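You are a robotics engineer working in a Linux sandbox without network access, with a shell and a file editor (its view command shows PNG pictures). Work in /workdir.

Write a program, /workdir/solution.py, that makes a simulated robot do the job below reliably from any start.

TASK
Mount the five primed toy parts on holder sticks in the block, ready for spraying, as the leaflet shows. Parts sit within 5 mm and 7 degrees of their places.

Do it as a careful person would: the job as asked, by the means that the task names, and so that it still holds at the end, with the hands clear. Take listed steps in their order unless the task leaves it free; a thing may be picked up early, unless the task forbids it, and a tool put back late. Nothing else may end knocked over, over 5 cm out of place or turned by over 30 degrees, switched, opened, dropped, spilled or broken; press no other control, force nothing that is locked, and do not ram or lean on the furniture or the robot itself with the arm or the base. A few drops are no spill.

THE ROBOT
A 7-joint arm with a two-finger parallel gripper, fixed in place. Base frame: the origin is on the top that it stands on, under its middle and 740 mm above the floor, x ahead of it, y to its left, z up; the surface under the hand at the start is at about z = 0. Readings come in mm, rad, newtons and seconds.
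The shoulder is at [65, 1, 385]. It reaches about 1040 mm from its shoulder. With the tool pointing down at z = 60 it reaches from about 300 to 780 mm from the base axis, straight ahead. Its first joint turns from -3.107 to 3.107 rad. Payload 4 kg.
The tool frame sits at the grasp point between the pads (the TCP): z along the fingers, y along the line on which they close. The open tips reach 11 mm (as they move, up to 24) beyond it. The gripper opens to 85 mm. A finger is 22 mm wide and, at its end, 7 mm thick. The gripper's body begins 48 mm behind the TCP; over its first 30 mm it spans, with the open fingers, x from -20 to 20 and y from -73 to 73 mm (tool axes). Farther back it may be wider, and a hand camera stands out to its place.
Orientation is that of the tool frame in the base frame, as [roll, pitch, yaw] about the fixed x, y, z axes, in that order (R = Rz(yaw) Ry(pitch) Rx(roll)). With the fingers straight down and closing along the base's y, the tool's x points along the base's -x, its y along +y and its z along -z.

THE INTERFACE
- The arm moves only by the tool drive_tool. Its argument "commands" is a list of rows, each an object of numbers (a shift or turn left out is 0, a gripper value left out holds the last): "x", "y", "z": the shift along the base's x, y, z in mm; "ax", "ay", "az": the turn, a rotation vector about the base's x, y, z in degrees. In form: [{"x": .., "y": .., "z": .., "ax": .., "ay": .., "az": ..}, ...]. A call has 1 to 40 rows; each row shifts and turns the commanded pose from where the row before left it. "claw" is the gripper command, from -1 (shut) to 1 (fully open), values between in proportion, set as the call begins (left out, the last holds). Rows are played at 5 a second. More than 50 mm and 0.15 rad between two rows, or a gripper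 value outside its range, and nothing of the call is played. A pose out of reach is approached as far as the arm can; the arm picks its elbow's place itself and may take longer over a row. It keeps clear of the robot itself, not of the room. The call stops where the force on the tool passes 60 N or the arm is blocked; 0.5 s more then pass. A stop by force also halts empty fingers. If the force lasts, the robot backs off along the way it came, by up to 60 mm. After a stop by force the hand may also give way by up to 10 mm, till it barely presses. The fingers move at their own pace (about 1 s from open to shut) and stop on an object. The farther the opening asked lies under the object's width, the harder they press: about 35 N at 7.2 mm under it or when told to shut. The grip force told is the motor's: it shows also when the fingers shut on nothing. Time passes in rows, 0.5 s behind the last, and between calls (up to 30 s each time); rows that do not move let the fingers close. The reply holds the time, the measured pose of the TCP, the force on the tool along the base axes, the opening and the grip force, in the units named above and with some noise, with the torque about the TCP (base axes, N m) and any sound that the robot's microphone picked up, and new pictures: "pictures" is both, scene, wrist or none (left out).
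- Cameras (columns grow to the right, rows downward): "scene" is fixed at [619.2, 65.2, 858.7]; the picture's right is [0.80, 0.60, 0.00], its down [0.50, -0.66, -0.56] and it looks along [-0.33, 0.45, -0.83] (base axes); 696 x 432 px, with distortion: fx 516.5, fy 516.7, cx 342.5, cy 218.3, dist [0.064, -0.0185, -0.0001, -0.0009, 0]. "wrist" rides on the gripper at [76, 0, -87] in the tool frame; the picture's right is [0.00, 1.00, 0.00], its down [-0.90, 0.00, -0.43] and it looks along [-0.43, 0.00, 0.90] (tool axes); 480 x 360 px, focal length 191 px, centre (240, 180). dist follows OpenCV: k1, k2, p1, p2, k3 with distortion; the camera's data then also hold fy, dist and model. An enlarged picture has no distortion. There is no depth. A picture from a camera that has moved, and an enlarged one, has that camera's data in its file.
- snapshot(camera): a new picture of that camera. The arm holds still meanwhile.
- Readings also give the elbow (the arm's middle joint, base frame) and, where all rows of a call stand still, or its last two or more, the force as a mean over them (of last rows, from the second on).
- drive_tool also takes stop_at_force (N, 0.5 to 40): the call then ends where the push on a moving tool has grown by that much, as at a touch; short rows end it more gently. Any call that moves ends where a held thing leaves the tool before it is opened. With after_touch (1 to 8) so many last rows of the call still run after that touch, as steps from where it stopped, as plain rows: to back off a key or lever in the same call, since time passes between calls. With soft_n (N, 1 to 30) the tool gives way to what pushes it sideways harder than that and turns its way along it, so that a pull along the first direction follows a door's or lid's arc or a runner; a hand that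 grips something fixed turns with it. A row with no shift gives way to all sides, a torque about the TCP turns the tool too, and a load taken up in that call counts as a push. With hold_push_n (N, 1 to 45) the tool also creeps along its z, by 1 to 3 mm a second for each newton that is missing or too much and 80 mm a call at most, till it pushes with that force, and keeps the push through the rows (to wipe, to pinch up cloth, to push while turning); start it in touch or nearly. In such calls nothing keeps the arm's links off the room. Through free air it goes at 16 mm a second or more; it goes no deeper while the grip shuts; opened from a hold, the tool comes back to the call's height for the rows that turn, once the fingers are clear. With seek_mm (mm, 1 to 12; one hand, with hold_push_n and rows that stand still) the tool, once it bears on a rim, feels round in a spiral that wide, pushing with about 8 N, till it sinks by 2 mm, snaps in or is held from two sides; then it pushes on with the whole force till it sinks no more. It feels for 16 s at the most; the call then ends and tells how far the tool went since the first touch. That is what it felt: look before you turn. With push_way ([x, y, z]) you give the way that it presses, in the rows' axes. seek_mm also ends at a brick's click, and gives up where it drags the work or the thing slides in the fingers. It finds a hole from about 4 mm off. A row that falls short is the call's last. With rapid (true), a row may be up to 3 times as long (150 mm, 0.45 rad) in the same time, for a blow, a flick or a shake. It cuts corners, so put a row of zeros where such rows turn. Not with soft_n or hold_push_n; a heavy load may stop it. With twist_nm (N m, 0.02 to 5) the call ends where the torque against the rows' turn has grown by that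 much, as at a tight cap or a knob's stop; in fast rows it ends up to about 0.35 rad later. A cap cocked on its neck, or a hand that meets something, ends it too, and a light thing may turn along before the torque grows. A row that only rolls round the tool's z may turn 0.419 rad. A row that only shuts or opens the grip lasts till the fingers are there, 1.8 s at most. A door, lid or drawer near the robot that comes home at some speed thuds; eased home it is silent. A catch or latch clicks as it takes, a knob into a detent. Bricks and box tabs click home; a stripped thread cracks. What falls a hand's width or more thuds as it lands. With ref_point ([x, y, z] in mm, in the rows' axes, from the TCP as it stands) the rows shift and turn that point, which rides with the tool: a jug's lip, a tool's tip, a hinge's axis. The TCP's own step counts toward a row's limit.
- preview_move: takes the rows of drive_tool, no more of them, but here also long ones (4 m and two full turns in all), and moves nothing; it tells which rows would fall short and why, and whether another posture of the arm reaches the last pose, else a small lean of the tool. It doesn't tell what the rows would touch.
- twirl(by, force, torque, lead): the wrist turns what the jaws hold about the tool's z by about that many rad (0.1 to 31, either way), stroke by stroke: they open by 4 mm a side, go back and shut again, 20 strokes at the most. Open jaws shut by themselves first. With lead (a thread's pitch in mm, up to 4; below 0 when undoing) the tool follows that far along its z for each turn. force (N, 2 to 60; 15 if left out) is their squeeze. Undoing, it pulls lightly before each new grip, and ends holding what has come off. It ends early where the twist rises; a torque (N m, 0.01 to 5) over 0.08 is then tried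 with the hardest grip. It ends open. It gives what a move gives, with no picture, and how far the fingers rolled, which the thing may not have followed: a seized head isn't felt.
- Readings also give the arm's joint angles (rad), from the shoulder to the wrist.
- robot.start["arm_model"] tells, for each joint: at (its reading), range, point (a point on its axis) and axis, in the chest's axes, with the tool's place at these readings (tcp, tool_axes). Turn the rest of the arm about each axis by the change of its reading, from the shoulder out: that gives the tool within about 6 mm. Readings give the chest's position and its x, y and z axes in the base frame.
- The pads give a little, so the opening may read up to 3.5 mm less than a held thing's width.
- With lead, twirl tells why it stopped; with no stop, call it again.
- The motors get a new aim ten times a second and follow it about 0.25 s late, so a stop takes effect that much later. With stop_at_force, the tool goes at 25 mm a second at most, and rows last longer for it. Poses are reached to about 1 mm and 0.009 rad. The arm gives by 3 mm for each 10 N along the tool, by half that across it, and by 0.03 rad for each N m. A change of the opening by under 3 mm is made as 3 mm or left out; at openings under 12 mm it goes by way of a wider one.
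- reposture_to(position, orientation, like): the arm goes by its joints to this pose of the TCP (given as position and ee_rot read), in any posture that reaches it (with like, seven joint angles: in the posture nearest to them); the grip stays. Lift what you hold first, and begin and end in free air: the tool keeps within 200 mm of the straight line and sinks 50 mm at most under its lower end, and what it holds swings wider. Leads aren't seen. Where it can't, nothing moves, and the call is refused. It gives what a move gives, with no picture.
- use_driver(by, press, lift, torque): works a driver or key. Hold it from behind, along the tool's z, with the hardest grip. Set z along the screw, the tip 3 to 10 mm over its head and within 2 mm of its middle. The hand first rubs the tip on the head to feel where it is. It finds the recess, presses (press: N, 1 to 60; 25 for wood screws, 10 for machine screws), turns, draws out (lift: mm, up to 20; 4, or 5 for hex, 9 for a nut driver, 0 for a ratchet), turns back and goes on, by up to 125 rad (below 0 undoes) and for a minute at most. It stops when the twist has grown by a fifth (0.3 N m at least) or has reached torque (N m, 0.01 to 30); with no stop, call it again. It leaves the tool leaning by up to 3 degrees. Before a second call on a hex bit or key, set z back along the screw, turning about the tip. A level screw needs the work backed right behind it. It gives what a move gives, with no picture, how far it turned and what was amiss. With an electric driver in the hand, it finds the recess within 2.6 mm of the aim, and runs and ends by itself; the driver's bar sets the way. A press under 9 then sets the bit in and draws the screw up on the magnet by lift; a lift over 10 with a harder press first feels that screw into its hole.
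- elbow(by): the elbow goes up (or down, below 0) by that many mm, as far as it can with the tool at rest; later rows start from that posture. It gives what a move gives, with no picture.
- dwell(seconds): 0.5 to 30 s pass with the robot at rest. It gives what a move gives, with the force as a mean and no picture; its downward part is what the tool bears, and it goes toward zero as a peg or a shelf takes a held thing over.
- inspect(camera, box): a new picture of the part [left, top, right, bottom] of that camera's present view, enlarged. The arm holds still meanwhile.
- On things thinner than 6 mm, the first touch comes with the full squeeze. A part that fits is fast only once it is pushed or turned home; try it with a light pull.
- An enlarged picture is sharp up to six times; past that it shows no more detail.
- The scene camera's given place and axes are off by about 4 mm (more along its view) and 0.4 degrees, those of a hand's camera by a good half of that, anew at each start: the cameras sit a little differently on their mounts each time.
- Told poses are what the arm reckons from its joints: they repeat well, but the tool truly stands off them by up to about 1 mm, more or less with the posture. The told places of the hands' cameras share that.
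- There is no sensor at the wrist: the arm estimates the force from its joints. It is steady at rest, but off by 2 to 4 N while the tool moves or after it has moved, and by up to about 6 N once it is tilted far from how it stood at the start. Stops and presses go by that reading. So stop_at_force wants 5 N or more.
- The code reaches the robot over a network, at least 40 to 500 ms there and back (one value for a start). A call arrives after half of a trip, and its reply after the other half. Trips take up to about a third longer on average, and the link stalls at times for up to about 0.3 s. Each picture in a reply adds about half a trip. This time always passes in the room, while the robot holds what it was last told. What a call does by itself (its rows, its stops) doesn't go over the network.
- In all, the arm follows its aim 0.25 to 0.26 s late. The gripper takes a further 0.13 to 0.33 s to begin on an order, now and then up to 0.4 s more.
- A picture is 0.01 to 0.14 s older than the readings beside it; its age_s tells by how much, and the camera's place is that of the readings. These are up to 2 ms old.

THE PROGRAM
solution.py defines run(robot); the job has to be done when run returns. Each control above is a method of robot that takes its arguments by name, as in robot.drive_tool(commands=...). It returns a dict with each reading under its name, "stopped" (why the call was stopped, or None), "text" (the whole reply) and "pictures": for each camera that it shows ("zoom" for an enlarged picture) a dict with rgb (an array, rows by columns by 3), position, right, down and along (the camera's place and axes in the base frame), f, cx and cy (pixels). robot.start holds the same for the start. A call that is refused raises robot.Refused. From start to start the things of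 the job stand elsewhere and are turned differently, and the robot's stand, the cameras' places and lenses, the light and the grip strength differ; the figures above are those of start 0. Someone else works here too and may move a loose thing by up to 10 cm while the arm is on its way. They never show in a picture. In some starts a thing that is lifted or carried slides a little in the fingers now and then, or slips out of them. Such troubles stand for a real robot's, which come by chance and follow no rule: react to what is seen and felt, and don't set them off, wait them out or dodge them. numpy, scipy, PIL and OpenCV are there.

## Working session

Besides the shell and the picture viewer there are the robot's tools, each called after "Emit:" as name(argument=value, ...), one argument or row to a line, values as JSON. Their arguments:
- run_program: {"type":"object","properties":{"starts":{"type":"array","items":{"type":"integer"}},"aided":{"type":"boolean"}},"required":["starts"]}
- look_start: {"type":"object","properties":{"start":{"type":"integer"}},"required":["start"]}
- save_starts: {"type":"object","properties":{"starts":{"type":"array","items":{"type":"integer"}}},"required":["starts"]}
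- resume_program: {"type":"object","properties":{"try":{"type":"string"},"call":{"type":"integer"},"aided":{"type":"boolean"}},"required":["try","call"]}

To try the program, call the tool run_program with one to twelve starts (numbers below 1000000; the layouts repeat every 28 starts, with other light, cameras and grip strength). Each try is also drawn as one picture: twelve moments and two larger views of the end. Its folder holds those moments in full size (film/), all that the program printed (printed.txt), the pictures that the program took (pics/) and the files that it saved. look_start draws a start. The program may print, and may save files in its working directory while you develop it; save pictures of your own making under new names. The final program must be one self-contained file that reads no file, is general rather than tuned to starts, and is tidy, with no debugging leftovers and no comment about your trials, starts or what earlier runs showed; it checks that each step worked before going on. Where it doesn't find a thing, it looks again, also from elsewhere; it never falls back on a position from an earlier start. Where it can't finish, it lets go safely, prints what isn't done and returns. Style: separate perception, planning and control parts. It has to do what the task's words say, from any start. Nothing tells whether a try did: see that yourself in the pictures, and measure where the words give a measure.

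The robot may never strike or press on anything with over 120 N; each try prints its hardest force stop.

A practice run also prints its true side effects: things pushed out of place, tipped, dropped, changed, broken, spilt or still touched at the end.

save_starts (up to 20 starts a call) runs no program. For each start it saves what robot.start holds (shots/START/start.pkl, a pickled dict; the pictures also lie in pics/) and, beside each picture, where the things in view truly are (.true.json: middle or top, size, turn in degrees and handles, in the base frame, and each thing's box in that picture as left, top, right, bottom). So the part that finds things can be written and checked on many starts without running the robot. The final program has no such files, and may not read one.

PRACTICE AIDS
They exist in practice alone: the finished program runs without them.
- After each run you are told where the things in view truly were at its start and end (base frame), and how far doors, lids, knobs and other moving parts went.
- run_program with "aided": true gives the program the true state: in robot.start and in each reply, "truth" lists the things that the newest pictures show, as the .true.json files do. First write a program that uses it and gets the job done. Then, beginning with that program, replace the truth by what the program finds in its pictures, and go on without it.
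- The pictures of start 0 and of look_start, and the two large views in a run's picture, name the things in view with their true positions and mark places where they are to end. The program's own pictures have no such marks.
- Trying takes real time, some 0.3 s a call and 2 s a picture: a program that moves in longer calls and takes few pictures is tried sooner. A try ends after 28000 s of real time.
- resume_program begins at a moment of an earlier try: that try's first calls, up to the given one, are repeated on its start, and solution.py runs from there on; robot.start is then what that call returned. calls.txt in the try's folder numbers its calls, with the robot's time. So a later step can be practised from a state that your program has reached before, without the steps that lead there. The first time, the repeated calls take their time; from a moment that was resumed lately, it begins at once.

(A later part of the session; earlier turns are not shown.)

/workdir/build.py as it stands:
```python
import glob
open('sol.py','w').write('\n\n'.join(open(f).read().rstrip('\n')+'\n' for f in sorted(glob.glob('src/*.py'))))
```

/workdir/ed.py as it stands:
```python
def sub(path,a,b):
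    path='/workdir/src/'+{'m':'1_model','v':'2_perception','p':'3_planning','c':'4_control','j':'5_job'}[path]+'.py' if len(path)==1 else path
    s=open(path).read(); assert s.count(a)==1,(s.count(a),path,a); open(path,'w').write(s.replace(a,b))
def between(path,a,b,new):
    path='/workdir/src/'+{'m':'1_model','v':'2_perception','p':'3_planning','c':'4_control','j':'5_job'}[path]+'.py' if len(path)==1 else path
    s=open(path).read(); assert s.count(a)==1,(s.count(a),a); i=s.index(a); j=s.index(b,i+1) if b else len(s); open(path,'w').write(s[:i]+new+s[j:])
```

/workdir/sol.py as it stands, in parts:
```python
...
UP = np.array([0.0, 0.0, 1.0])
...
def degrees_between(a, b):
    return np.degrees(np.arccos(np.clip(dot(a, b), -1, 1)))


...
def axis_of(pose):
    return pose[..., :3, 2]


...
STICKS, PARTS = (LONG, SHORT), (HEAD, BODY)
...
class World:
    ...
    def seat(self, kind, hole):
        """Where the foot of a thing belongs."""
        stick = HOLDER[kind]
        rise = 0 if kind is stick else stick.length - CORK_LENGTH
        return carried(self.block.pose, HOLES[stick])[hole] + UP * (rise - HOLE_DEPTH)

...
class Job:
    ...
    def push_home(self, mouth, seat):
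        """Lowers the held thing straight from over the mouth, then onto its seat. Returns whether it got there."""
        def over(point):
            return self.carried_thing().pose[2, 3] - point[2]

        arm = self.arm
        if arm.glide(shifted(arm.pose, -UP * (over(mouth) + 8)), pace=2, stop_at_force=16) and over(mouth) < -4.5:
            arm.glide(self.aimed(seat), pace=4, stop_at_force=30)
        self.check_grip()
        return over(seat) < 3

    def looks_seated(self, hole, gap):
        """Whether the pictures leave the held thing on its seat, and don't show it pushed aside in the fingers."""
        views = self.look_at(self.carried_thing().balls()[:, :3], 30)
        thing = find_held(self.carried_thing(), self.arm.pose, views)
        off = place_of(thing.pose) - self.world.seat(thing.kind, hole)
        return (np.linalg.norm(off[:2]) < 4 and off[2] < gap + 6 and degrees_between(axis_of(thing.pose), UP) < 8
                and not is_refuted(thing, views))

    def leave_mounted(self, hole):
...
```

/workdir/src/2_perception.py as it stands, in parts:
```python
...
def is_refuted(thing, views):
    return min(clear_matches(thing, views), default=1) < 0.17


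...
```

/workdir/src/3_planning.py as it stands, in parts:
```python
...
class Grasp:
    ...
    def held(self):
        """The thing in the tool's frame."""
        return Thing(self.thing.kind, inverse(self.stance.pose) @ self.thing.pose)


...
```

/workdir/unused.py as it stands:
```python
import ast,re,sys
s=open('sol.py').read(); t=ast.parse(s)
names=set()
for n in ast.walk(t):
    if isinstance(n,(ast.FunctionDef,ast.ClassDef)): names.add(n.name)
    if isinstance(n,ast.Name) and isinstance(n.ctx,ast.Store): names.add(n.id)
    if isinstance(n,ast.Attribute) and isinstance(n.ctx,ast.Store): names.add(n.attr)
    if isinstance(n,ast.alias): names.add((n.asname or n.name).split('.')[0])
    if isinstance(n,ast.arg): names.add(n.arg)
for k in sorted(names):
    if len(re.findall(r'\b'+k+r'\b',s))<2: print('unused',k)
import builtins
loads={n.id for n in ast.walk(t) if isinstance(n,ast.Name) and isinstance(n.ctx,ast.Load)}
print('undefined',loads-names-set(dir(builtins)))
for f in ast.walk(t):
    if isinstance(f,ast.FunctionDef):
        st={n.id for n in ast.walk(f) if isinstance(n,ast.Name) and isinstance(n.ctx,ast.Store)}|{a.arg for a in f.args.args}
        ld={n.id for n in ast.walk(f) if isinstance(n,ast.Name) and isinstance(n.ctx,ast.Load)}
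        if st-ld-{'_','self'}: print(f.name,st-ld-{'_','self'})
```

```bash
cd /workdir && cat > e13.py <<'EOF'
from ed import *
sub('j','''        """Lowers the held thing straight from over the mouth, then onto its seat. Returns whether it got there."""
''','''        """Lowers the held thing straight from over the mouth, then onto its seat. Returns whether it got there, or
        so far that a part slides home once it is let go."""
''')
sub('j','''        return over(seat) < 3
''','''        return over(seat) < (8 if self.held.kind in PARTS else 3)
''')
sub('j','''        return (np.linalg.norm(off[:2]) < 4 and off[2] < gap + 6 and degrees_between(axis_of(thing.pose), UP) < 8
                and not is_refuted(thing, views))
''','''        rise, lean = (10, 15) if thing.kind in PARTS else (6, 8)
        return (np.linalg.norm(off[:2]) < 4 and off[2] < gap + rise and degrees_between(axis_of(thing.pose), UP) < lean
                and not is_refuted(thing, views))
''')
EOF
python3 e13.py && python3 build.py && python3 unused.py; awk 'length>120' src/*.py; cat solution.py; cat src/2_perception.py | sed -n 1,340p
```

```text
undefined {'trouble'}
import sys; sys.path.insert(0,'/workdir')
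import dev
from dev import run
dev.TROUBLES=12
# ======================================================================================================================
# Perception
# ======================================================================================================================

@dataclass(eq=False)
class Camera:
    name: str
    pose: np.ndarray = field(default_factory=lambda: np.eye(4))  # its true pose in the frame of the told one


class Lens:
    """A camera's projection at one moment, and the solids that may hide things from it."""

    def __init__(self, picture, camera, blinds=()):
        self.camera, self.blinds, self.range_map = camera, list(blinds), None
        self.told = pose_of(picture["position"], np.array([picture[k] for k in ("right", "down", "along")]).T)
        self.focal = np.array([picture["f"], picture.get("fy", picture["f"])])
        self.centre = np.array([picture["cx"], picture["cy"]]) - 0.5
        self.bend = picture.get("dist", (0, 0))[:2]
        self.size = np.array(picture["rgb"].shape[1::-1])

    @property
    def pose(self):
        return self.told @ self.camera.pose

    @property
    def eye(self):
        return place_of(self.pose)

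    def project(self, points):
        local = (points - self.eye) @ self.pose[:3, :3]
        flat = np.clip(local[..., :2] / np.maximum(local[..., 2:], 1), -2, 2)
        square = np.minimum(dot(flat, flat), 1)[..., None]
        return flat * (1 + square * (self.bend[0] + square * self.bend[1])) * self.focal + self.centre

    def pixel_size(self, points):
        return np.maximum((points - self.eye) @ axis_of(self.pose), 1) / self.focal[0]

    def frames(self, pixels, margin=2):
        x, y = np.moveaxis(pixels, -1, 0)
        return (x > margin) & (y > margin) & (x < self.size[0] - 1 - margin) & (y < self.size[1] - 1 - margin)

    def add_blinds(self, boxes):
        self.blinds, self.range_map = self.blinds + boxes, None

    def free_range(self, rays):
        return np.min([np.full(rays.shape[:-1], 1e4)] + [blind.entry(self.eye, rays) for blind in self.blinds], 0)

    def sees(self, points, balls=()):
        """Whether points are in the picture, and hidden neither by the blinds nor by the balls."""
        pixels, distance = self.project(points), np.sqrt(dot(points - self.eye, points - self.eye))
        if distance.size > 2000:
            if self.range_map is None:
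                flat = (np.moveaxis(np.mgrid[2:self.size[0]:4, 2:self.size[1]:4], 0, -1) - self.centre) / self.focal
                self.range_map = self.free_range(unit(np.insert(flat, 2, 1, -1) @ self.pose[:3, :3].T))
            cells = np.clip(pixels.astype(int) // 4, 0, np.subtract(self.range_map.shape, 1))
            return self.frames(pixels) & (self.range_map[cells[..., 0], cells[..., 1]] > distance - 5)
        rays = (points - self.eye) / distance[..., None]
        seen = self.frames(pixels) & (self.free_range(rays) > distance - 1)
        if len(balls):
            offsets = balls[:, :3] - self.eye
            along = rays @ offsets.T
            inside = balls[:, 3] ** 2 - dot(offsets, offsets) + along ** 2
            seen &= ~((inside > 0) & (along > 0) & (along - np.sqrt(abs(inside)) < distance[..., None])).any(-1)
        return seen


class View(Lens):
    """A picture, as brightness and two hues whose steps don't depend on the exposure."""
    OPPONENTS = np.array([[0.2, 0.3, 0.1], [1.5, -1.5, 0], [0.5, 0.5, -1]], np.float32).T

    def __init__(self, picture, camera, blinds=()):
        super().__init__(picture, camera, blinds)
        self.colour = np.log(picture["rgb"].astype(np.float32) + 25) @ self.OPPONENTS
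        self.smooth = cv2.GaussianBlur(self.colour, (0, 0), 0.8)
        self.edge_maps = {}

    @staticmethod
    def sample(image, pixels):
        flat = pixels.reshape(-1, 2).astype(np.float32)
        rows = np.resize(flat, (len(flat) // 1024 + 1, 1024, 2))
        values = cv2.remap(image, rows, None, cv2.INTER_LINEAR, borderMode=cv2.BORDER_REPLICATE)
        return values.reshape(-1, image.shape[2])[:len(flat)].reshape(pixels.shape[:-1] + image.shape[2:])

    def colour_at(self, points):
        return self.sample(self.smooth, self.project(points))

    def edge_map(self, blur):
        """The edges' directions as doubled angles, spread by about that many pixels; faint edges count less."""
        step = int(np.clip(np.round(2 * np.log2(blur)), 0, 8))
        if step not in self.edge_maps:
            blur = 2 ** (step / 2)
            smooth = cv2.GaussianBlur(self.colour, (0, 0), 0.7 + 0.2 * blur)
            gx, gy = (cv2.Sobel(smooth, -1, *order, scale=1 / 8) for order in ((1, 0), (0, 1)))
            tensor = np.dstack([dot(gx, gx) - dot(gy, gy), 2 * dot(gx, gy), dot(gx, gx) + dot(gy, gy)])
            tensor = cv2.GaussianBlur(tensor, (0, 0), blur)
            self.edge_maps[step] = tensor[..., :2] / (tensor[..., 2:] + 4e-4 / blur)
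        return self.edge_maps[step]

    def agreement(self, points, tangents, slack):
        """From -1 to 1: whether the picture has an edge of that direction within some mm of each point."""
        pixels = self.project(points)
        x, y = np.moveaxis(unit(np.cross(points - self.eye, tangents) @ self.pose[:3, :2]), -1, 0)
        edges = self.sample(self.edge_map(slack / np.median(self.pixel_size(points.reshape(-1, 3)[::17]))), pixels)
        return edges[..., 0] * (x * x - y * y) + edges[..., 1] * 2 * x * y

    def across(self, points, tangents):
        return unit(np.cross(points - self.eye, tangents))

    def edge_offsets(self, points, tangents, reach):
        """How far across its tangent the likeliest edge lies from each point, and how clear that edge is (0 to 1)."""
        pixel, normals = self.pixel_size(points)[:, None], self.across(points, tangents)
        reach = np.maximum(reach, 2.0 * pixel)
        steps = np.linspace(-1, 1, 2 * int(min(np.median(reach / pixel), 30) * 1.5) + 5) * (reach + pixel)
        lines = points[:, None] + normals[:, None] * steps[..., None]
        colours = np.mean([self.colour_at(lines + (tangents * pixel * side)[:, None]) for side in (-1.2, 0, 1.2)], 0)
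        pitch = steps[:, 1:2] - steps[:, :1]
        slope = np.linalg.norm(np.gradient(colours, axis=1), axis=-1) * pixel / pitch
        before, here, after = slope[:, :-2], slope[:, 1:-1], slope[:, 2:]
        peaks = np.where((here >= before) & (here > after), here, 0)
        best = np.arange(len(points)), (np.sqrt(peaks) * np.exp(-(steps[:, 1:-1] / reach) ** 2)).argmax(1)
        between = 0.5 * (after - before)[best] / np.maximum((2 * here - before - after)[best], 1e-9)
        clarity = peaks[best] ** 2 / (peaks[best] ** 2 + 6e-4)
        return steps[:, 1:-1][best] + np.clip(between, -1, 1) * pitch[:, 0], clarity


@lru_cache(maxsize=None)
def lathe_surface(kind):
    """A net of points and normals over a turned thing. Sharp corners get a fan of normals."""
    corners = np.vstack([[0, 0], kind.profile, [0, kind.length]])
    sides = np.diff(corners, axis=0)
    slopes = np.arctan2(-sides[:, 0], sides[:, 1])
    bends = np.r_[0, np.diff(slopes), 0]
    rounded = np.where(abs(bends) < np.radians(25), bends / 2, 0)
    rows = []
    for i, side in enumerate(sides):
        begin, end = slopes[i] - rounded[i], slopes[i] + rounded[i + 1]
        rows += [[*corners[i] + side * t, begin + (end - begin) * t]
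                 for t in np.linspace(0, 1, int(np.linalg.norm(side) / 3) + 2)]
    radius, height, slope = np.array(rows).T[:, :, None, None]
    spokes = circle(1, 0, 24)[0]
    return radius * spokes + height * UP, np.cos(slope) * spokes + np.sin(slope) * UP


def lathe_outline(kind, eye):
    """Points and tangents of a turned thing's silhouette and marks, seen from a place in its frame."""
    points, normals = lathe_surface(kind)
    net = np.concatenate([points, normals, dot(normals, eye - points)[..., None]], -1)
    found = []
    for a, b in ((net[:-1], net[1:]), (net, np.roll(net, 1, 1))):
        turning = a[..., 6] * b[..., 6] < 0
        a, b = a[turning], b[turning]
        found.append(a + (b - a) * a[:, 6:] / (a[:, 6:] - b[:, 6:]))
    found = np.vstack(found)
    edges = [(found[:, :3], unit(np.cross(found[:, 3:6], found[:, :3] - eye)))]
    edges += [circle(r, h * UP, 12) for r, h, way in kind.marks if way * unit(eye - h * UP)[2] > 0.25]
    points, tangents = map(np.vstack, zip(*edges))
    towards = points[:, None] + unit(eye - points)[:, None] * np.geomspace(1, kind.length, 24)[:, None]
    hidden = np.hypot(towards[..., 0], towards[..., 1]) < kind.radius_at(towards[..., 2]) - 0.4
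    points, tangents = points[~hidden.any(1)], tangents[~hidden.any(1)]
    spaced = np.unique(np.round(unit(points - eye) * np.linalg.norm(eye) / 1.5), axis=0, return_index=True)[1]
    return points[spaced], tangents[spaced]


def slab_outline(kind, eye):
    """Points and tangents of a slab's edges and holes, seen from a place in its frame."""
    solid = kind.solid
    ends, eye = np.array([solid.low, solid.high]), carried(inverse(solid.frame), [eye])[0]
    facing = np.array([eye < ends[0], eye > ends[1]])
    edges = [circle(HOLE_RADIUS, hole, 10) for hole in kind.holes]
    for (along, a, b), i, j in product(((0, 1, 2), (1, 0, 2), (2, 0, 1)), (0, 1), (0, 1)):
        if (b == 2 and j == 1) if kind.top_only else (facing[i, a] or facing[j, b]):
            count = int((ends[1, along] - ends[0, along]) ** 0.7 / 3) + 1
            points = np.zeros((count, 3))
            points[:, along] = np.linspace(*ends[:, along], 2 * count + 1)[1::2]
            points[:, a], points[:, b] = ends[i, a], ends[j, b]
            edges.append((points, np.tile(np.eye(3)[along], (count, 1))))
    points, tangents = map(np.vstack, zip(*edges))
    return carried(solid.frame, points), tangents @ solid.frame[:3, :3].T


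def outline(kind, pose, lens):
    """Points and tangents of the edges that a thing in that pose shows to a camera."""
    trace = lathe_outline if isinstance(kind, Lathe) else slab_outline
    points, tangents = trace(kind, carried(inverse(pose), [lens.eye])[0])
    return carried(pose, points), tangents @ pose[:3, :3].T


def seen_outline(thing, lens, others=()):
    """The part of a thing's outline that isn't hidden, also by other things, and its share of the whole."""
    points, tangents = outline(thing.kind, thing.pose, lens)
    seen = lens.sees(points, balls_of(t for t in others if t is not thing))
    return points[seen], tangents[seen], seen.mean()


def match_of(thing, views, others=(), slack=0.6):
    """How well the pictures bear out a thing's outline (up to 1), and how many whole views of it they add up to."""
    total = shown = 0.0
    for view in views:
        points, tangents, share = seen_outline(thing, view, others)
        if share:
            offset, _ = view.edge_offsets(points, tangents, 2 * slack)
            nearness = np.exp(-(offset / np.hypot(slack, 0.7 * view.pixel_size(points))) ** 2)
            total, shown = total + share * (view.agreement(points, tangents, slack) * nearness).mean(), shown + share
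    return total / max(shown, 0.2), shown


def sweep(kind, poses, shifts, views, slack, keep=1):
    """The best matches among all the poses, each shifted in all the ways."""
    total, shown = np.zeros((2, len(poses), len(shifts)))
    for view, (i, pose) in product(views, enumerate(poses)):
        framed = np.flatnonzero(view.frames(view.project(Thing(kind, pose).middle + shifts), margin=-150))
        if len(framed):
            points, tangents = outline(kind, pose, view)
            points = points + shifts[framed, None]
            seen = view.sees(points)
            total[i, framed] += (view.agreement(points, tangents, slack) * seen).mean(1)
            shown[i, framed] += seen.mean(1)
    scores = total / (shown + 0.5)
    best = np.unravel_index(np.argsort(-scores, axis=None)[:keep], scores.shape)
    return [Thing(kind, shifted(poses[i], shifts[j]), scores[i, j]) for i, j in zip(*best)]


def grid(reach, pitch, heights=(0,)):
    """Level shifts within a square."""
    x, y = (np.arange(-(r // pitch), r // pitch + 1) * pitch for r in np.broadcast_to(reach, 2))
    return np.array(list(product(x, y, heights)), float)


@dataclass
class Play:
    """How far a fit may plausibly shift (mm) and turn (degrees) a thing or a camera, along and about given axes."""
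    shift: tuple
    rotation: tuple
    axes: np.ndarray = field(default_factory=lambda: np.eye(3))

    @property
    def basis(self):
        return np.kron(np.eye(2), self.axes) * np.r_[self.shift, np.radians(self.rotation)]


ON_THE_LEVEL = Play((15, 15, 0), (0, 0, 10))
FIXED = Play((0, 0, 0), (0, 0, 0))
SCENE_CAMERA_PLAY = Play((4, 4, 6), (0.4, 0.4, 0.4))
HAND_CAMERA_PLAY = Play((2.5, 2.5, 3.5), (0.3, 0.3, 0.3))


def fit(plays, views, reaches, others=()):
    """Moves things and cameras, each within its play, till the things' outlines lie on the pictures' edges."""
    bodies = list(plays)
    things = [b for b in bodies if isinstance(b, Thing)]
    spent = np.zeros(6 * len(bodies))
    for reach in reaches:
        slopes, offsets, weights = [], [], []
        for view, thing in product(views, things):
            points, tangents, share = seen_outline(thing, view, others)
            if not share:
                continue
            normals = view.across(points, tangents)
            offset, clarity = view.edge_offsets(points, tangents, reach)
            slope = np.zeros((len(points), len(bodies), 6))
            twist = np.c_[normals, np.cross(points - thing.middle, normals)]
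            slope[:, bodies.index(thing)] = twist @ plays[thing].basis
            if view.camera in plays:
                twist = np.c_[normals, np.cross(points - view.eye, normals)] @ np.kron(np.eye(2), view.pose[:3, :3])
                slope[:, bodies.index(view.camera)] = -twist @ plays[view.camera].basis
            noise = np.hypot(0.25 + 0.25 * reach, 0.5 * view.pixel_size(points))
            slopes.append(slope.reshape(len(points), -1) / noise[:, None])
            offsets.append(offset / noise)
            weights.append(clarity * min(1, 30 / len(points)))
        if not slopes:
            break
        slopes, offsets, weights = map(np.concatenate, (slopes, offsets, weights))
        step = np.zeros_like(spent)
        for width in (4, 2, 1.2, 0.8):
            weighted = slopes.T * (weights / (1 + ((offsets - slopes @ step) / width) ** 2) ** 2)
            step = np.linalg.solve(weighted @ slopes + np.eye(len(step)), weighted @ offsets - spent)
        spent += step
        for body, move in zip(bodies, step.reshape(-1, 6)):
            shift, rotation = np.split(plays[body].basis @ move, 2)
            if isinstance(body, Camera):
                body.pose = body.pose @ pose_of(shift, turn(rotation))
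            else:
                body.pose = pose_of(body.middle + shift, turn(rotation)) @ shifted(body.pose, -body.middle)
    for thing in things:
        thing.match, thing.shown = match_of(thing, views, others)


def best_fit(guesses, views, reaches, play=ON_THE_LEVEL, others=()):
    for guess in guesses:
        fit({guess: play}, views, reaches, others)
    return max(guesses, key=lambda thing: thing.match)


def all_round(pitch, span=360):
    return yawed(np.radians(np.arange(0, span, pitch)))


def spaced(things, gap):
    """The best matches that keep a gap between them."""
    kept = []
    for thing in sorted(things, key=lambda t: -t.match):
        if all(np.linalg.norm(thing.middle - other.middle) > gap for other in kept):
            kept.append(thing)
    return kept


def free_play(thing, shift, degrees):
    """The play of a turned thing that may shift and tilt in any way."""
    return Play((shift,) * 3, (degrees, degrees, 0), thing.pose[:3, :3])


def mark_match(kind, poses, views):
    """How clearly the circles on a turned thing's end faces show, summed over the views, for each of the poses."""
    total = np.zeros(len(poses))
    for view, (radius, height, way) in product(views, kind.marks):
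        points, tangents = circle(radius, height * UP, 16)
        points, tangents = carried(poses, points), tangents @ np.swapaxes(poses[:, :3, :3], 1, 2)
        facing = np.interp(way * dot(unit(view.eye - points.mean(1)), axis_of(poses)), (0.3, 0.9), (0, 1))
        total += facing * (view.agreement(points, tangents, 0.5) * view.sees(points)).mean(1)
    return total


def evidence_for(thing, views, others=()):
    """What speaks for a turned thing's pose. Its marks are faint, so they count apart from its silhouette."""
    match, shown = match_of(Thing(thing.kind.unmarked, thing.pose), views, others)
    return shown * (match - 0.2) + 0.4 * mark_match(thing.kind, thing.pose[None], views)[0]


def evidence_for_tilt(part, views, others):
    """What speaks for a part's tilt alone. Each view may see it in a place of its own, as the cameras differ a bit."""
    total = 0.0
    for view in views:
        seen = Thing(part.kind, part.pose)
        fit({seen: Play((2, 2, 2), (0, 0, 0))}, [view], (2, 1, 0.7), others)
        total += evidence_for(seen, [view], others)
    return total


def turned_about(pose, pivot, vectors):
```

```bash
cd /workdir && sed -n 340,670p src/2_perception.py
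```

```text
def turned_about(pose, pivot, vectors):
    return pose_of(pivot, turn(vectors)) @ shifted(pose, -pivot)


def best_of_each_tilt(guesses):
    return sorted({axis_of(g.pose).tobytes(): g for g in reversed(guesses)}.values(), key=lambda g: -g.match)


def retilted(part, views, others=()):
    """A part with its tilt searched anew. It is nearly a ball, so a fit alone may come to rest at a wrong tilt."""
    kind, centre, nudges = part.kind, part.middle + axis_of(part.pose), np.vstack([np.zeros(3), np.eye(3), -np.eye(3)])
    coarse, fine = (turned_about(part.pose, centre, np.radians(grid(30, pitch)) @ part.pose[:3, :3].T)
                    for pitch in (5, 1))
    poses = [guess.pose for guess in best_of_each_tilt(sweep(kind.unmarked, coarse, nudges, views, 0.8, keep=60))[:3]]
    poses += [fine[mark_match(kind, fine, [view]).argmax()] for view in views]
    guesses = [Thing(kind, pose) for pose in poses]
    for guess in guesses:
        fit({guess: free_play(guess, 2, 5)}, views, (2, 1.5, 1, 0.7), others)
    return max([part] + guesses, key=lambda guess: evidence_for_tilt(guess, views, others) + 0.1 * (guess is part))


def find_board(views):
    guesses = sweep(BOARD, pose_of(UP * BOARD_TOP, all_round(4, 180)), grid(900, 25), views, 12, keep=6)
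    return best_fit(guesses, views, (25, 15, 8, 4, 2), Play((15, 15, 3), (0.3, 0.3, 10)))


def tints(spots, views, board):
    """How the colour at each spot differs from the board's, in each view; not a number where it is hidden."""
    wood, steps = carried(board.pose, grid((320, 130), 20)), []
    for view in views:
        seen = view.sees(wood)
        step = view.colour_at(spots) - np.median(view.colour_at(wood[seen] if seen.any() else wood), 0)
        steps.append(np.where(view.sees(spots)[..., None] & (seen.sum() > 20), step, np.nan))
    return np.array(steps)


def find_block(views, board, former=None):
    """The block is redder than the board. It is taken to have turned by less than a right angle since it was seen."""
    places = carried(board.pose, grid((380, 200), 8, [BLOCK_TOP - BOARD_TOP]))
    redness = tints(places[:, None] + grid(24, 12), views, board)[..., 1]
    red_share = (redness > 0.09).sum((0, 2)) / (np.isfinite(redness).sum((0, 2)) + 5)
    turns = all_round(6)
    if former:
        turns = turns[turns[:, :, 0] @ former.pose[:3, 0] > 0]
    reddest = places[np.argsort(-red_share)[:400]]
    guesses = spaced(sweep(BLOCK, pose_of(rotation=turns), reddest, views, 4, keep=30), 15)[:3]
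    if not former:
        guesses += [Thing(BLOCK, guess.pose @ pose_of(rotation=yawed(np.pi))) for guess in guesses]
    return best_fit(guesses, views, (12, 8, 4, 2, 1))


def find_leaflet(views, board):
    """The leaflet is a sheet that faces the first view, paler than the board and not darker."""
    def merits(things):
        face = carried(LEAFLET.solid.frame, grid((200, 140), 40) + [0, 148, 0])
        steps = tints(carried(np.array([t.pose for t in things]), face), views, board)
        paper = ((steps[..., 0] > -0.08) & (steps[..., 2] < -0.2)).sum((0, 2))
        return paper / (np.isfinite(steps[..., 0]).sum((0, 2)) + 10) + [t.match for t in things]

    turns = all_round(4)
    turns = turns[turns[:, :, 1] @ unit((board.middle - views[0].eye) * [1, 1, 0]) > 0.1]
    guesses = sweep(LEAFLET, pose_of(board.middle * [1, 1, 0], turns), grid(510, 15), views, 8, keep=200)
    guesses = [guesses[i] for i in np.argsort(-merits(guesses))[:10]]
    best_fit(guesses, views, (15, 10, 6, 4, 2), Play((15, 15, 3), (1, 1, 10)))
    return guesses[merits(guesses).argmax()]


def round_spots(views, world, known):
    """Places on the board and the table round it that hold a pale ball of a part's size, and aren't yet explained."""
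    spots = []
    for tile in carried(world.board.pose, grid((480, 160), 160)):
        places = tile + grid(80, 5) @ world.board.pose[:3, :3].T
        places[:, 2] = world.floor_at(places) - 3
        spots += sweep(BALL, [pose_of(tile)], places - tile, views, 2.5, keep=40)
    spots = [s for s in spots if min(slab.solid.distance(s.middle) for slab in (world.block, world.leaflet)) > 12
             and all(np.linalg.norm(s.middle - thing.middle) > 25 for thing in known if thing.kind in PARTS)]
    spots = [s for s in spaced(spots, 30)[:12] if s.match > 0.25]
    for spot in spots:
        fit({spot: Play((5, 5, 5), (0, 0, 0))}, views, (5, 3), known)
    return [s.middle for s in spots if whiteness(s.middle, views, world.board) is not None]


def whiteness(middle, views, board):
    """Above zero for the bodies' warm white, below it for the heads' grey, None for other colours."""
    steps = tints(middle + grid(6, 6) + UP * 5, views, board).reshape(-1, 3)
    steps = steps[steps[:, 2] < -0.18]
    if len(steps) < 5:
        return None
    brightness, _, yellow = np.median(steps, 0)
    return float(np.clip(brightness - 0.06 + 3 * (yellow + 0.365), -0.1, 0.1))


def socket_darkness(part, views):
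    """From -1 to 1: whether a part's socket, where it faces a camera, looks darker than the foot round it."""
    spots, votes = carried(part.pose, np.vstack([[0, 0, 0], circle(10.5, 0, 6)[0]])), []
    for view in views:
        if dot(unit(spots[0] - view.eye), axis_of(part.pose)) > 0.3 and view.sees(spots).all():
            brightness = view.colour_at(spots)[:, 0]
            votes.append(np.clip((np.median(brightness[1:]) - brightness[0]) / 0.1 - 1, -1, 1))
    return np.mean(votes) if votes else 0.0


def identify_part(middle, views, world, kinds=PARTS, white=0.0, others=()):
    """The kind and the pose that best explain a ball at a place: upright unless the pictures say otherwise."""
    tilts = np.concatenate([all_round(20) @ pitched(np.radians(tilt)) for tilt in (35, 70, 100, 125)])
    options = []
    for kind in kinds:
        colour = white if kind is BODY else -white
        upright = sweep(kind, [pose_of(middle * [1, 1, 0] + UP * world.floor_at(middle))], grid(6, 2), views, 1.5)[0]
        fit({upright: Play((5, 5, 0.7), (0, 0, 0))}, views, (4, 2, 1), others)
        options.append((upright.match + colour + 0.06, upright))
        if upright.match < 0.7:
            poses = pose_of(middle - tilts[:, :, 2] * (kind.waist + 1), tilts)
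            guesses = best_of_each_tilt(sweep(kind, poses, grid(2.5, 2.5, (-2.5, 0, 2.5)), views, 1.5, keep=40))
            for guess in sorted(guesses, key=lambda g: -g.match - 0.1 * socket_darkness(g, views))[:3]:
                fit({guess: free_play(guess, 5, 20)}, views, (5, 3, 2, 1), others)
                if degrees_between(axis_of(guess.pose), UP) > 12:
                    options.append((guess.match + colour + 0.1 * socket_darkness(guess, views), guess))
    part = max(options, key=lambda option: option[0])[1]
    return retilted(part, views, others) if degrees_between(axis_of(part.pose), UP) > 12 else part


def cork_spots(views, world, known):
    """Places on the board and the table round it that are as red as a cork, and aren't yet explained."""
    spots = carried(world.board.pose, grid((560, 240), 3))
    spots[:, 2] = world.floor_at(spots) + 11
    spots = spots[(world.block.solid.distance(spots) > 12) & (world.leaflet.solid.distance(spots) > 6)]
    for ball in balls_of(known):
        spots = spots[np.linalg.norm(spots - ball[:3], axis=1) > ball[3] + 3]
    redness = np.clip(tints(spots, views, world.board)[..., 1], 0, 0.3)
    redness = np.nansum(redness, 0) / (np.isfinite(redness).sum(0) + 0.3)
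    spots, redness, found = spots[redness > 0.08], redness[redness > 0.08], []
    while len(spots) and len(found) < 10:
        best = max(KDTree(spots).query_ball_point(spots, 8), key=lambda near: redness[near].sum())
        if redness[best].sum() < 1.2:
            break
        found.append(np.average(spots[best], 0, redness[best]))
        far = np.linalg.norm(spots - found[-1], axis=1) > 18
        spots, redness = spots[far], redness[far]
    return found


def on_axis(thing, heights):
    return carried(thing.pose, np.outer(heights, UP))


def rod_contrast(stick, heights, views):
    """The colour of a stick's rod at some heights, less the colour beside it."""
    points, steps = on_axis(stick, heights), [np.zeros(3)]
    for view in views:
        aside = 8 * view.across(points, axis_of(stick.pose))
        step = view.colour_at(points) - (view.colour_at(points + aside) + view.colour_at(points - aside)) / 2
        steps += list(step[view.sees(points)])
    return np.median(steps, 0)


def is_stick_coloured(stick, views, board):
    """Whether a stick's cork is redder than the board, and its rod isn't."""
    cork, rod = (tints(on_axis(stick, stick.kind.length - depths), views, board)[..., 1]
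                 for depths in (np.arange(4, 15, 2), np.arange(34, 64, 3)))
    return 2 * (cork > 0.1).sum() > (cork <= 0.1).sum() and (rod < 0.07).sum() > (rod >= 0.07).sum()


def likeliest(sticks, world, others):
    """The best match, though not one that is sunk into its floor or into other things."""
    def merit(stick):
        balls = stick.balls()
        sunk = (world.floor_at(balls[:, :3]) + balls[:, 3] - balls[:, 2])[[0, -3]].max()
        return stick.match - 0.05 * max(sunk - 1.5, 0) - overlaps(stick, others)

    return max(sticks, key=merit)


def fitted(sticks, views, others):
    for stick in sticks:
        fit({stick: free_play(stick, 4, 3)}, views, (3, 2, 1.5, 1), others)
    return sticks


def resloped(stick, views, world, others):
    """A lying stick with its slope searched anew: it may lie flat on its floor, or with either end on something."""
    kind, axis = stick.kind, axis_of(stick.pose)
    cork = on_axis(stick, [kind.length - 11])[0]
    rotations = yawed(np.arctan2(axis[1], axis[0]) + np.radians(range(-8, 9, 2))) @ pitched(kind.lying_tilt)
    axes = rotations[:, :, 2]
    feet = (cork - axes * (kind.length - 11)) * [1, 1, 0] + np.outer(world.floor_at(cork) + kind.depth_under(axes), UP)
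    guesses = sweep(kind, pose_of(feet, rotations), grid(8, 2), views, 1.2, keep=2)
    best_fit(guesses, views, (3, 2, 1), others=others)
    if max(guess.match for guess in guesses + [stick]) < 0.42:
        poses = turned_about(stick.pose, cork, np.radians(grid((24, 8), 4)[:, :2]) @ [unit(np.cross(axis, UP)), UP])
        guesses += fitted(sweep(kind, poses, grid(6, 3, range(-6, 13, 3)), views, 1.5, keep=3), views, others)
    best = likeliest(guesses, world, others)
    return likeliest([Thing(kind, best.pose, best.match - 0.03, best.shown), stick], world, others)


def identify_stick(cork, views, world, others):
    """A lying stick with its cork at a place, as a long and as a short one, with a bonus for the likelier."""
    def lying(kind, rotations):
        return pose_of(cork - rotations[:, :, 2] * (kind.length - 11), rotations)

    rough = sweep(SHORT, lying(SHORT, all_round(5) @ pitched(np.pi / 2)), grid(3, 3), views, 2.5)[0]
    turns = np.concatenate([yawed(np.radians([-3, 0, 3])) @ rough.pose[:3, :3] @ pitched(dip) for dip in (0, -0.06)])
    long, short = fitted([sweep(kind, lying(kind, turns), grid(4, 2, (-2, 0, 2)), views, 1.2)[0] for kind in STICKS],
                         views, others)
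    if short.match < 0.38 or overlaps(short, others):
        turns = np.concatenate([all_round(5) @ pitched(np.radians(tilt)) for tilt in range(72, 109, 9)])
        guesses = sweep(SHORT, lying(SHORT, turns), grid(8, 4, range(-4, 17, 5)), views, 2, keep=30)
        short = likeliest([short] + fitted(best_of_each_tilt(guesses)[:6], views, others), world, others)
    short = resloped(short, views, world, others)
    lengthened = Thing(LONG, short.pose @ pose_of(UP * (SHORT.length - LONG.length)))
    long = likeliest([long] + fitted([lengthened], views, others), world, others)
    bonus = 0.3 * longness(long, short, views)
    return [(long, bonus), (short, -bonus)]


def longness(long, short, views):
    """Of two guesses for one stick: above zero if its rod goes on to the long one's end, else below."""
    heights = np.arange(4, 32, 3)
    end, rest = (rod_contrast(long, heights + begin, views) for begin in (0, LONG.length - SHORT.length + 16))
    goes_on = np.clip(end @ rest / (rest @ rest + 1e-6), 0, 1)
    return np.clip(goes_on - 0.5 + 2 * (long.match / max(short.match, 0.1) - 0.88), -0.7, 0.7)


def sticks_at_block(kind, views, world, others):
    """The best matches for a stick that lies on the block or leans on it."""
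    block, guesses = world.block, []
    places = carried(block.pose, grid((210, 150), 4)) * [1, 1, 0]
    floors, distances = world.floor_at(places), block.solid.distance(places + UP * (BLOCK_TOP - 10))
    for tilt in [kind.lying_tilt] + [np.radians(90 + way * slope) for way in (-1, 1) for slope in range(21, 66, 6)]:
        beside = (floors < BLOCK_TOP) & (distances < 50 * abs(np.tan(tilt)) + 10)
        near = (floors == BLOCK_TOP) if tilt == kind.lying_tilt else beside
        for rotation in all_round(6) @ pitched(tilt):
            axis = rotation[:, 2]
            pose = pose_of(-axis * [1, 1, 0] * kind.length * (axis[2] < 0) + UP * kind.depth_under(axis), rotation)
            shifts, balls = places[near] + np.outer(floors[near], UP), Thing(kind, pose).balls()[::2]
            gaps = (block.solid.distance(balls[:, :3] + shifts[:, None]) - balls[:, 3]).min(1)
            guesses += sweep(kind, [pose], shifts[abs(gaps) < 2.5], views, 2.5)
    guesses = sorted(guesses, key=lambda guess: -guess.match)[:24]
    for guess in guesses:
        fit({guess: free_play(guess, 4, 4)}, views, (4, 3, 2, 1), others)
    return spaced([guess for guess in guesses if guess.shown > 0.8], 20)


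def find_rack(board, sticks):
    """The rack's frame in the board's: with x towards the far end, and with the lanes where the sticks lie."""
    along, across, _ = carried(inverse(board.pose), [stick.middle for stick in sticks]).T
    aside = np.median((across + LANE / 2) % LANE - LANE / 2)
    return pose_of((0, aside, 0), yawed(np.pi * (np.median(along) > 0)))


def racked(thing, views, world, others):
    """A stick that lies in a lane of the rack, fitted anew as the saddles hold it. Any other thing stays as it is."""
    if thing.kind in PARTS or world.rack is None:
        return thing
    rack = world.board.pose @ world.rack
    lane = round(carried(inverse(rack), [thing.middle])[0, 1] / LANE)
    bedded = Thing(thing.kind, rack @ pose_of((RACK_END, lane * LANE, RACK_HEIGHT), pitched(-np.pi / 2)))
    if not is_near(thing, bedded, 9, 7):
        return thing
    others = [other for other in others if other is not thing]
    fit({bedded: Play((3, 2, 0.3), (0, 0, 1), rack[:3, :3])}, views, (4, 2, 1.5, 1), others)
    return bedded if bedded.match > 0.78 * thing.match else thing


def follow(thing, views, others=()):
    """A thing found again within a few mm of where it was."""
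    guesses = [Thing(thing.kind, thing.pose), sweep(thing.kind, [thing.pose], grid(6, 2), views, 1.2)[0]]
    best_fit(guesses, views, (3, 2, 1, 0.7), free_play(thing, 2, 1.5), [t for t in others if t is not thing])
    return max(guesses, key=lambda guess: guess.evidence)


def held_play(tool, scale=1.0):
    """A held thing slides between the pads and turns about the closing line, and hardly otherwise."""
    return Play((2 * scale, 0.8, 2 * scale), (1, 2 * scale, 1), tool[:3, :3])


def slid_guesses(thing, tool, views, angles, across):
    """The best matches for a held thing that has turned between the pads by one of the angles, and slid."""
    kind, axis, closing, guesses = thing.kind, axis_of(thing.pose), tool[:3, 1], []
    pivot = place_of(thing.pose) + axis * dot(place_of(tool) + axis_of(tool) * 10 - place_of(thing.pose), axis)
    for pose in turned_about(thing.pose, pivot, np.outer(np.radians(angles), closing)):
        plane = np.array([axis_of(pose), unit(np.cross(closing, axis_of(pose))), closing])
        shifts = grid((78 if kind in STICKS else 12, across), 3) @ plane
        shifts = shifts[can_be_held(kind, inverse(tool) @ shifted(pose, shifts))]
        guesses += sweep(kind, [pose], shifts, views, 1.5, keep=3)
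    return sorted(guesses, key=lambda guess: -guess.match)


def find_held(thing, tool, views):
    """A held thing found again. It counts as having slid or turned only if that explains the pictures much better."""
    kind = thing.kind
    best = best_fit([Thing(kind, thing.pose)], views, (3, 2, 1, 0.7), held_play(tool))
    to_beat = evidence_for(best, views) + 0.06
    searches = ([0], 0 if kind in STICKS else 6, 0.4), (range(-48, 49, 6), 9, 0.25), (range(-120, 121, 4), 18, 0.0)
    for angles, across, enough in searches:
        for guess in slid_guesses(thing, tool, views, angles, across)[:3 + across // 3]:
            fit({guess: held_play(tool, 2)}, views, (4, 2, 1, 0.7))
            evidence = evidence_for(guess, views)
            if (evidence > to_beat and is_borne_out(guess, views, 0.25)
                    and can_be_held(kind, inverse(tool) @ guess.pose)):
                best, to_beat = guess, evidence
        if kind in PARTS:
            best = retilted(best, views)
            to_beat = evidence_for(best, views) + 0.12
        if min(clear_matches(best, views), default=1) > enough:
            break
    return best


def clear_matches(thing, views):
    """A thing's match in each view that shows a fair part of it, also by the measure of the best view."""
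    looks = [match_of(thing, [view]) for view in views]
    fair = max([0.1] + [0.25 * shown for _, shown in looks])
    return [match for match, shown in looks if shown >= fair]


def is_refuted(thing, views):
    return min(clear_matches(thing, views), default=1) < 0.17


def is_borne_out(thing, views, least):
    return min(clear_matches(thing, views), default=0) > least


def has_gone(thing, views, others):
    """Whether a camera looks at a thing's place and none sees it there."""
    looks = [match_of(thing, [view], others, slack=1.5) for view in views]
    return any(shown > 0.75 for _, shown in looks) and not any(match > 0.25 for match, _ in looks)
```

Emit:
run_program(
  starts=[31,56,54,52],
)

```text
start 31: the program ran to its end; ended at 619 s after 446 calls; force stops 0; side effects: none; picture: runs/034_start31/film.png
truly, at the start (base frame, mm): stick block middle [504.0, -43.0, 32.0], turned 94.0 degrees; long holder stick middle [767.0, -78.0, 25.0], turned -135.0 degrees; long holder stick middle [699.0, -146.0, 25.0], turned -135.0 degrees; long holder stick middle [632.0, -214.0, 25.0], turned -135.0 degrees; short holder stick middle [720.0, -99.0, 25.0], turned -135.0 degrees; short holder stick middle [652.0, -167.0, 25.0], turned -135.0 degrees; primed toy head middle [515.0, 234.0, 34.0], turned 168.0 degrees; primed toy head middle [368.0, 291.0, 34.0], turned -31.0 degrees; primed toy head middle [617.0, 98.0, 34.0], turned 159.0 degrees; primed toy body middle [301.0, 181.0, 37.0], turned -20.0 degrees; primed toy body middle [377.0, 398.0, 17.0], turned -114.0 degrees; work board middle [548.0, 0.0, 12.0], turned 135.0 degrees
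truly, at the end (base frame, mm): stick block middle [504.0, -43.0, 32.0], turned 94.0 degrees; long holder stick middle [478.0, 26.0, 87.0], turned 109.0 degrees; long holder stick middle [482.0, -44.0, 87.0], turned 146.0 degrees; long holder stick middle [486.0, -113.0, 87.0], turned 146.0 degrees; short holder stick middle [524.0, -6.0, 68.0], turned 76.0 degrees; short holder stick middle [528.0, -77.0, 68.0], turned 75.0 degrees; primed toy head middle [486.0, -112.0, 152.0], turned 131.0 degrees; primed toy head middle [478.0, 27.0, 152.0], turned -16.0 degrees; primed toy head middle [482.0, -43.0, 152.0], turned 165.0 degrees; primed toy body middle [528.0, -77.0, 117.0], turned -60.0 degrees; primed toy body middle [523.0, -6.0, 117.0], turned -105.0 degrees; work board middle [548.0, -1.0, 12.0], turned 135.0 degrees; spraying stand leaflet middle [353.0, -240.0, 133.0], turned 141.0 degrees
All five parts are mounted. [763s]

start 56: the program ran to its end; ended at 662 s after 477 calls; force stops 0; side effects: none; picture: runs/034_start56/film.png
truly, at the start (base frame, mm): stick block middle [275.0, 505.0, 32.0], turned -90.0 degrees; long holder stick middle [387.0, 252.0, 25.0], turned 180.0 degrees; long holder stick middle [291.0, 252.0, 25.0], turned 180.0 degrees; long holder stick middle [195.0, 252.0, 25.0], turned 180.0 degrees; short holder stick middle [339.0, 271.0, 25.0], turned 180.0 degrees; short holder stick middle [243.0, 271.0, 25.0], turned 180.0 degrees; primed toy head middle [417.0, 368.0, 34.0], turned 37.0 degrees; primed toy head middle [200.0, 697.0, 34.0], turned -168.0 degrees; primed toy head middle [152.0, 553.0, 34.0], turned -158.0 degrees; primed toy body middle [380.0, 582.0, 37.0], turned 163.0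 degrees; primed toy body middle [375.0, 479.0, 37.0], turned -21.0 degrees
truly, at the end (base frame, mm): stick block middle [275.0, 505.0, 32.0], turned -89.0 degrees; long holder stick middle [296.0, 575.0, 87.0], turned -115.0 degrees; long holder stick middle [297.0, 505.0, 87.0], turned -65.0 degrees; long holder stick middle [298.0, 435.0, 87.0], turned -38.0 degrees; short holder stick middle [252.0, 540.0, 68.0], turned -115.0 degrees; short holder stick middle [253.0, 470.0, 68.0], turned -125.0 degrees; primed toy head middle [296.0, 576.0, 152.0], turned 47.0 degrees; primed toy head middle [297.0, 505.0, 152.0], turned -158.0 degrees; primed toy head middle [298.0, 435.0, 152.0], turned -163.0 degrees; primed toy body middle [253.0, 470.0, 117.0], turned 103.0 degrees; primed toy body middle [253.0, 540.0, 117.0], turned 123.0 degrees; work board middle [287.0, 462.0, 12.0], turned 90.0 degrees
All five parts are mounted. [793s]

start 54: the program ran to its end; ended at 631 s after 452 calls; force stops 0; side effects: none; picture: runs/034_start54/film.png
truly, at the start (base frame, mm): stick block middle [310.0, 289.0, 32.0], turned 87.0 degrees; long holder stick middle [428.0, 72.0, 25.0], turned 177.0 degrees; long holder stick middle [332.0, 78.0, 25.0], turned 177.0 degrees; long holder stick middle [236.0, 83.0, 25.0], turned 177.0 degrees; short holder stick middle [381.0, 94.0, 25.0], turned 177.0 degrees; short holder stick middle [285.0, 100.0, 25.0], turned 177.0 degrees; primed toy head middle [318.0, 598.0, 34.0], turned 102.0 degrees; primed toy head middle [463.0, 681.0, 17.0], turned -61.0 degrees; primed toy head middle [390.0, 436.0, 34.0], turned -77.0 degrees; primed toy body middle [412.0, 258.0, 37.0], turned 15.0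 degrees; primed toy body middle [458.0, 526.0, 37.0], turned -120.0 degrees; work board middle [340.0, 288.0, 12.0], turned 87.0 degrees; spraying stand leaflet middle [23.0, 466.0, 133.0], turned 84.0 degrees
truly, at the end (base frame, mm): stick block middle [310.0, 290.0, 32.0], turned 87.0 degrees; long holder stick middle [292.0, 360.0, 87.0], turned -55.0 degrees; long holder stick middle [288.0, 291.0, 87.0], turned -55.0 degrees; long holder stick middle [285.0, 221.0, 87.0], turned -45.0 degrees; short holder stick middle [334.0, 323.0, 68.0], turned -45.0 degrees; short holder stick middle [330.0, 253.0, 68.0], turned -41.0 degrees; primed toy head middle [288.0, 291.0, 152.0], turned 82.0 degrees; primed toy head middle [285.0, 221.0, 152.0], turned 51.0 degrees; primed toy head middle [292.0, 359.0, 152.0], turned -76.0 degrees; primed toy body middle [334.0, 323.0, 117.0], turned 25.0 degrees; primed toy body middle [330.0, 253.0, 117.0], turned -59.0 degrees; work board middle [340.0, 288.0, 12.0], turned 87.0 degrees; spraying stand leaflet middle [23.0, 466.0, 133.0], turned 84.0 degrees
All five parts are mounted. [715s]

start 52: the program ran to its end; ended at 1180 s after 655 calls; force stops 0; side effects: none; picture: runs/034_start52/film.png
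truly, at the start (base frame, mm): stick block middle [304.0, 493.0, 32.0], turned 74.0 degrees; long holder stick middle [487.0, 302.0, 25.0], turned 180.0 degrees; long holder stick middle [391.0, 302.0, 25.0], turned 180.0 degrees; long holder stick middle [295.0, 302.0, 25.0], turned 180.0 degrees; short holder stick middle [439.0, 321.0, 25.0], turned 180.0 degrees; short holder stick middle [343.0, 321.0, 25.0], turned 180.0 degrees; primed toy head middle [442.0, 601.0, 34.0], turned 130.0 degrees; primed toy head middle [300.0, 660.0, 34.0], turned -11.0 degrees; primed toy head middle [246.0, 748.0, 34.0], turned -3.0 degrees; primed toy body middle [525.0, 620.0, 37.0], turned -180.0 degrees; primed toy body middle [479.0, 496.0, 37.0], turned 17.0 degrees; work board middle [387.0, 512.0, 12.0], turned 90.0 degrees
truly, at the end (base frame, mm): stick block middle [302.0, 492.0, 32.0], turned 75.0 degrees; long holder stick middle [281.0, 497.0, 87.0], turned -55.0 degrees; long holder stick middle [298.0, 565.0, 87.0], turned -45.0 degrees; long holder stick middle [264.0, 429.0, 87.0], turned -54.0 degrees; short holder stick middle [315.0, 452.0, 68.0], turned -34.0 degrees; short holder stick middle [332.0, 520.0, 68.0], turned -45.0 degrees; primed toy head middle [298.0, 566.0, 152.0], turned 103.0 degrees; primed toy head middle [281.0, 497.0, 152.0], turned -71.0 degrees; primed toy head middle [263.0, 429.0, 152.0], turned -33.0 degrees; primed toy body middle [315.0, 451.0, 117.0], turned -151.0 degrees; primed toy body middle [332.0, 519.0, 116.0], turned 87.0 degrees; work board middle [387.0, 512.0, 12.0], turned 90.0 degrees; spraying stand leaflet middle [67.0, 560.0, 133.0], turned 78.0 degrees
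truly, parts that move: teal mailer right inner wall turns from 90 (shut) to 0 (open) degrees: 0 at the start, 0 to 0 on the way, 0 at the end
Trouble: the pictures of the block don't agree; Trouble: the pictures of the block don't agree; Trouble: the pictures of the block don't agree; Trouble: the pictures of the block don't agree; Trouble: the pictures of the block don't agree; Trouble: the pictures of the block don't agree; Trouble: the pictures of the block don't agree; Trouble: the pictures of the block don't agree; Trouble: the pictures of the block don't agree; Trouble: the long stick doesn't go onto its seat; All five parts are mounted. [1164s]
```

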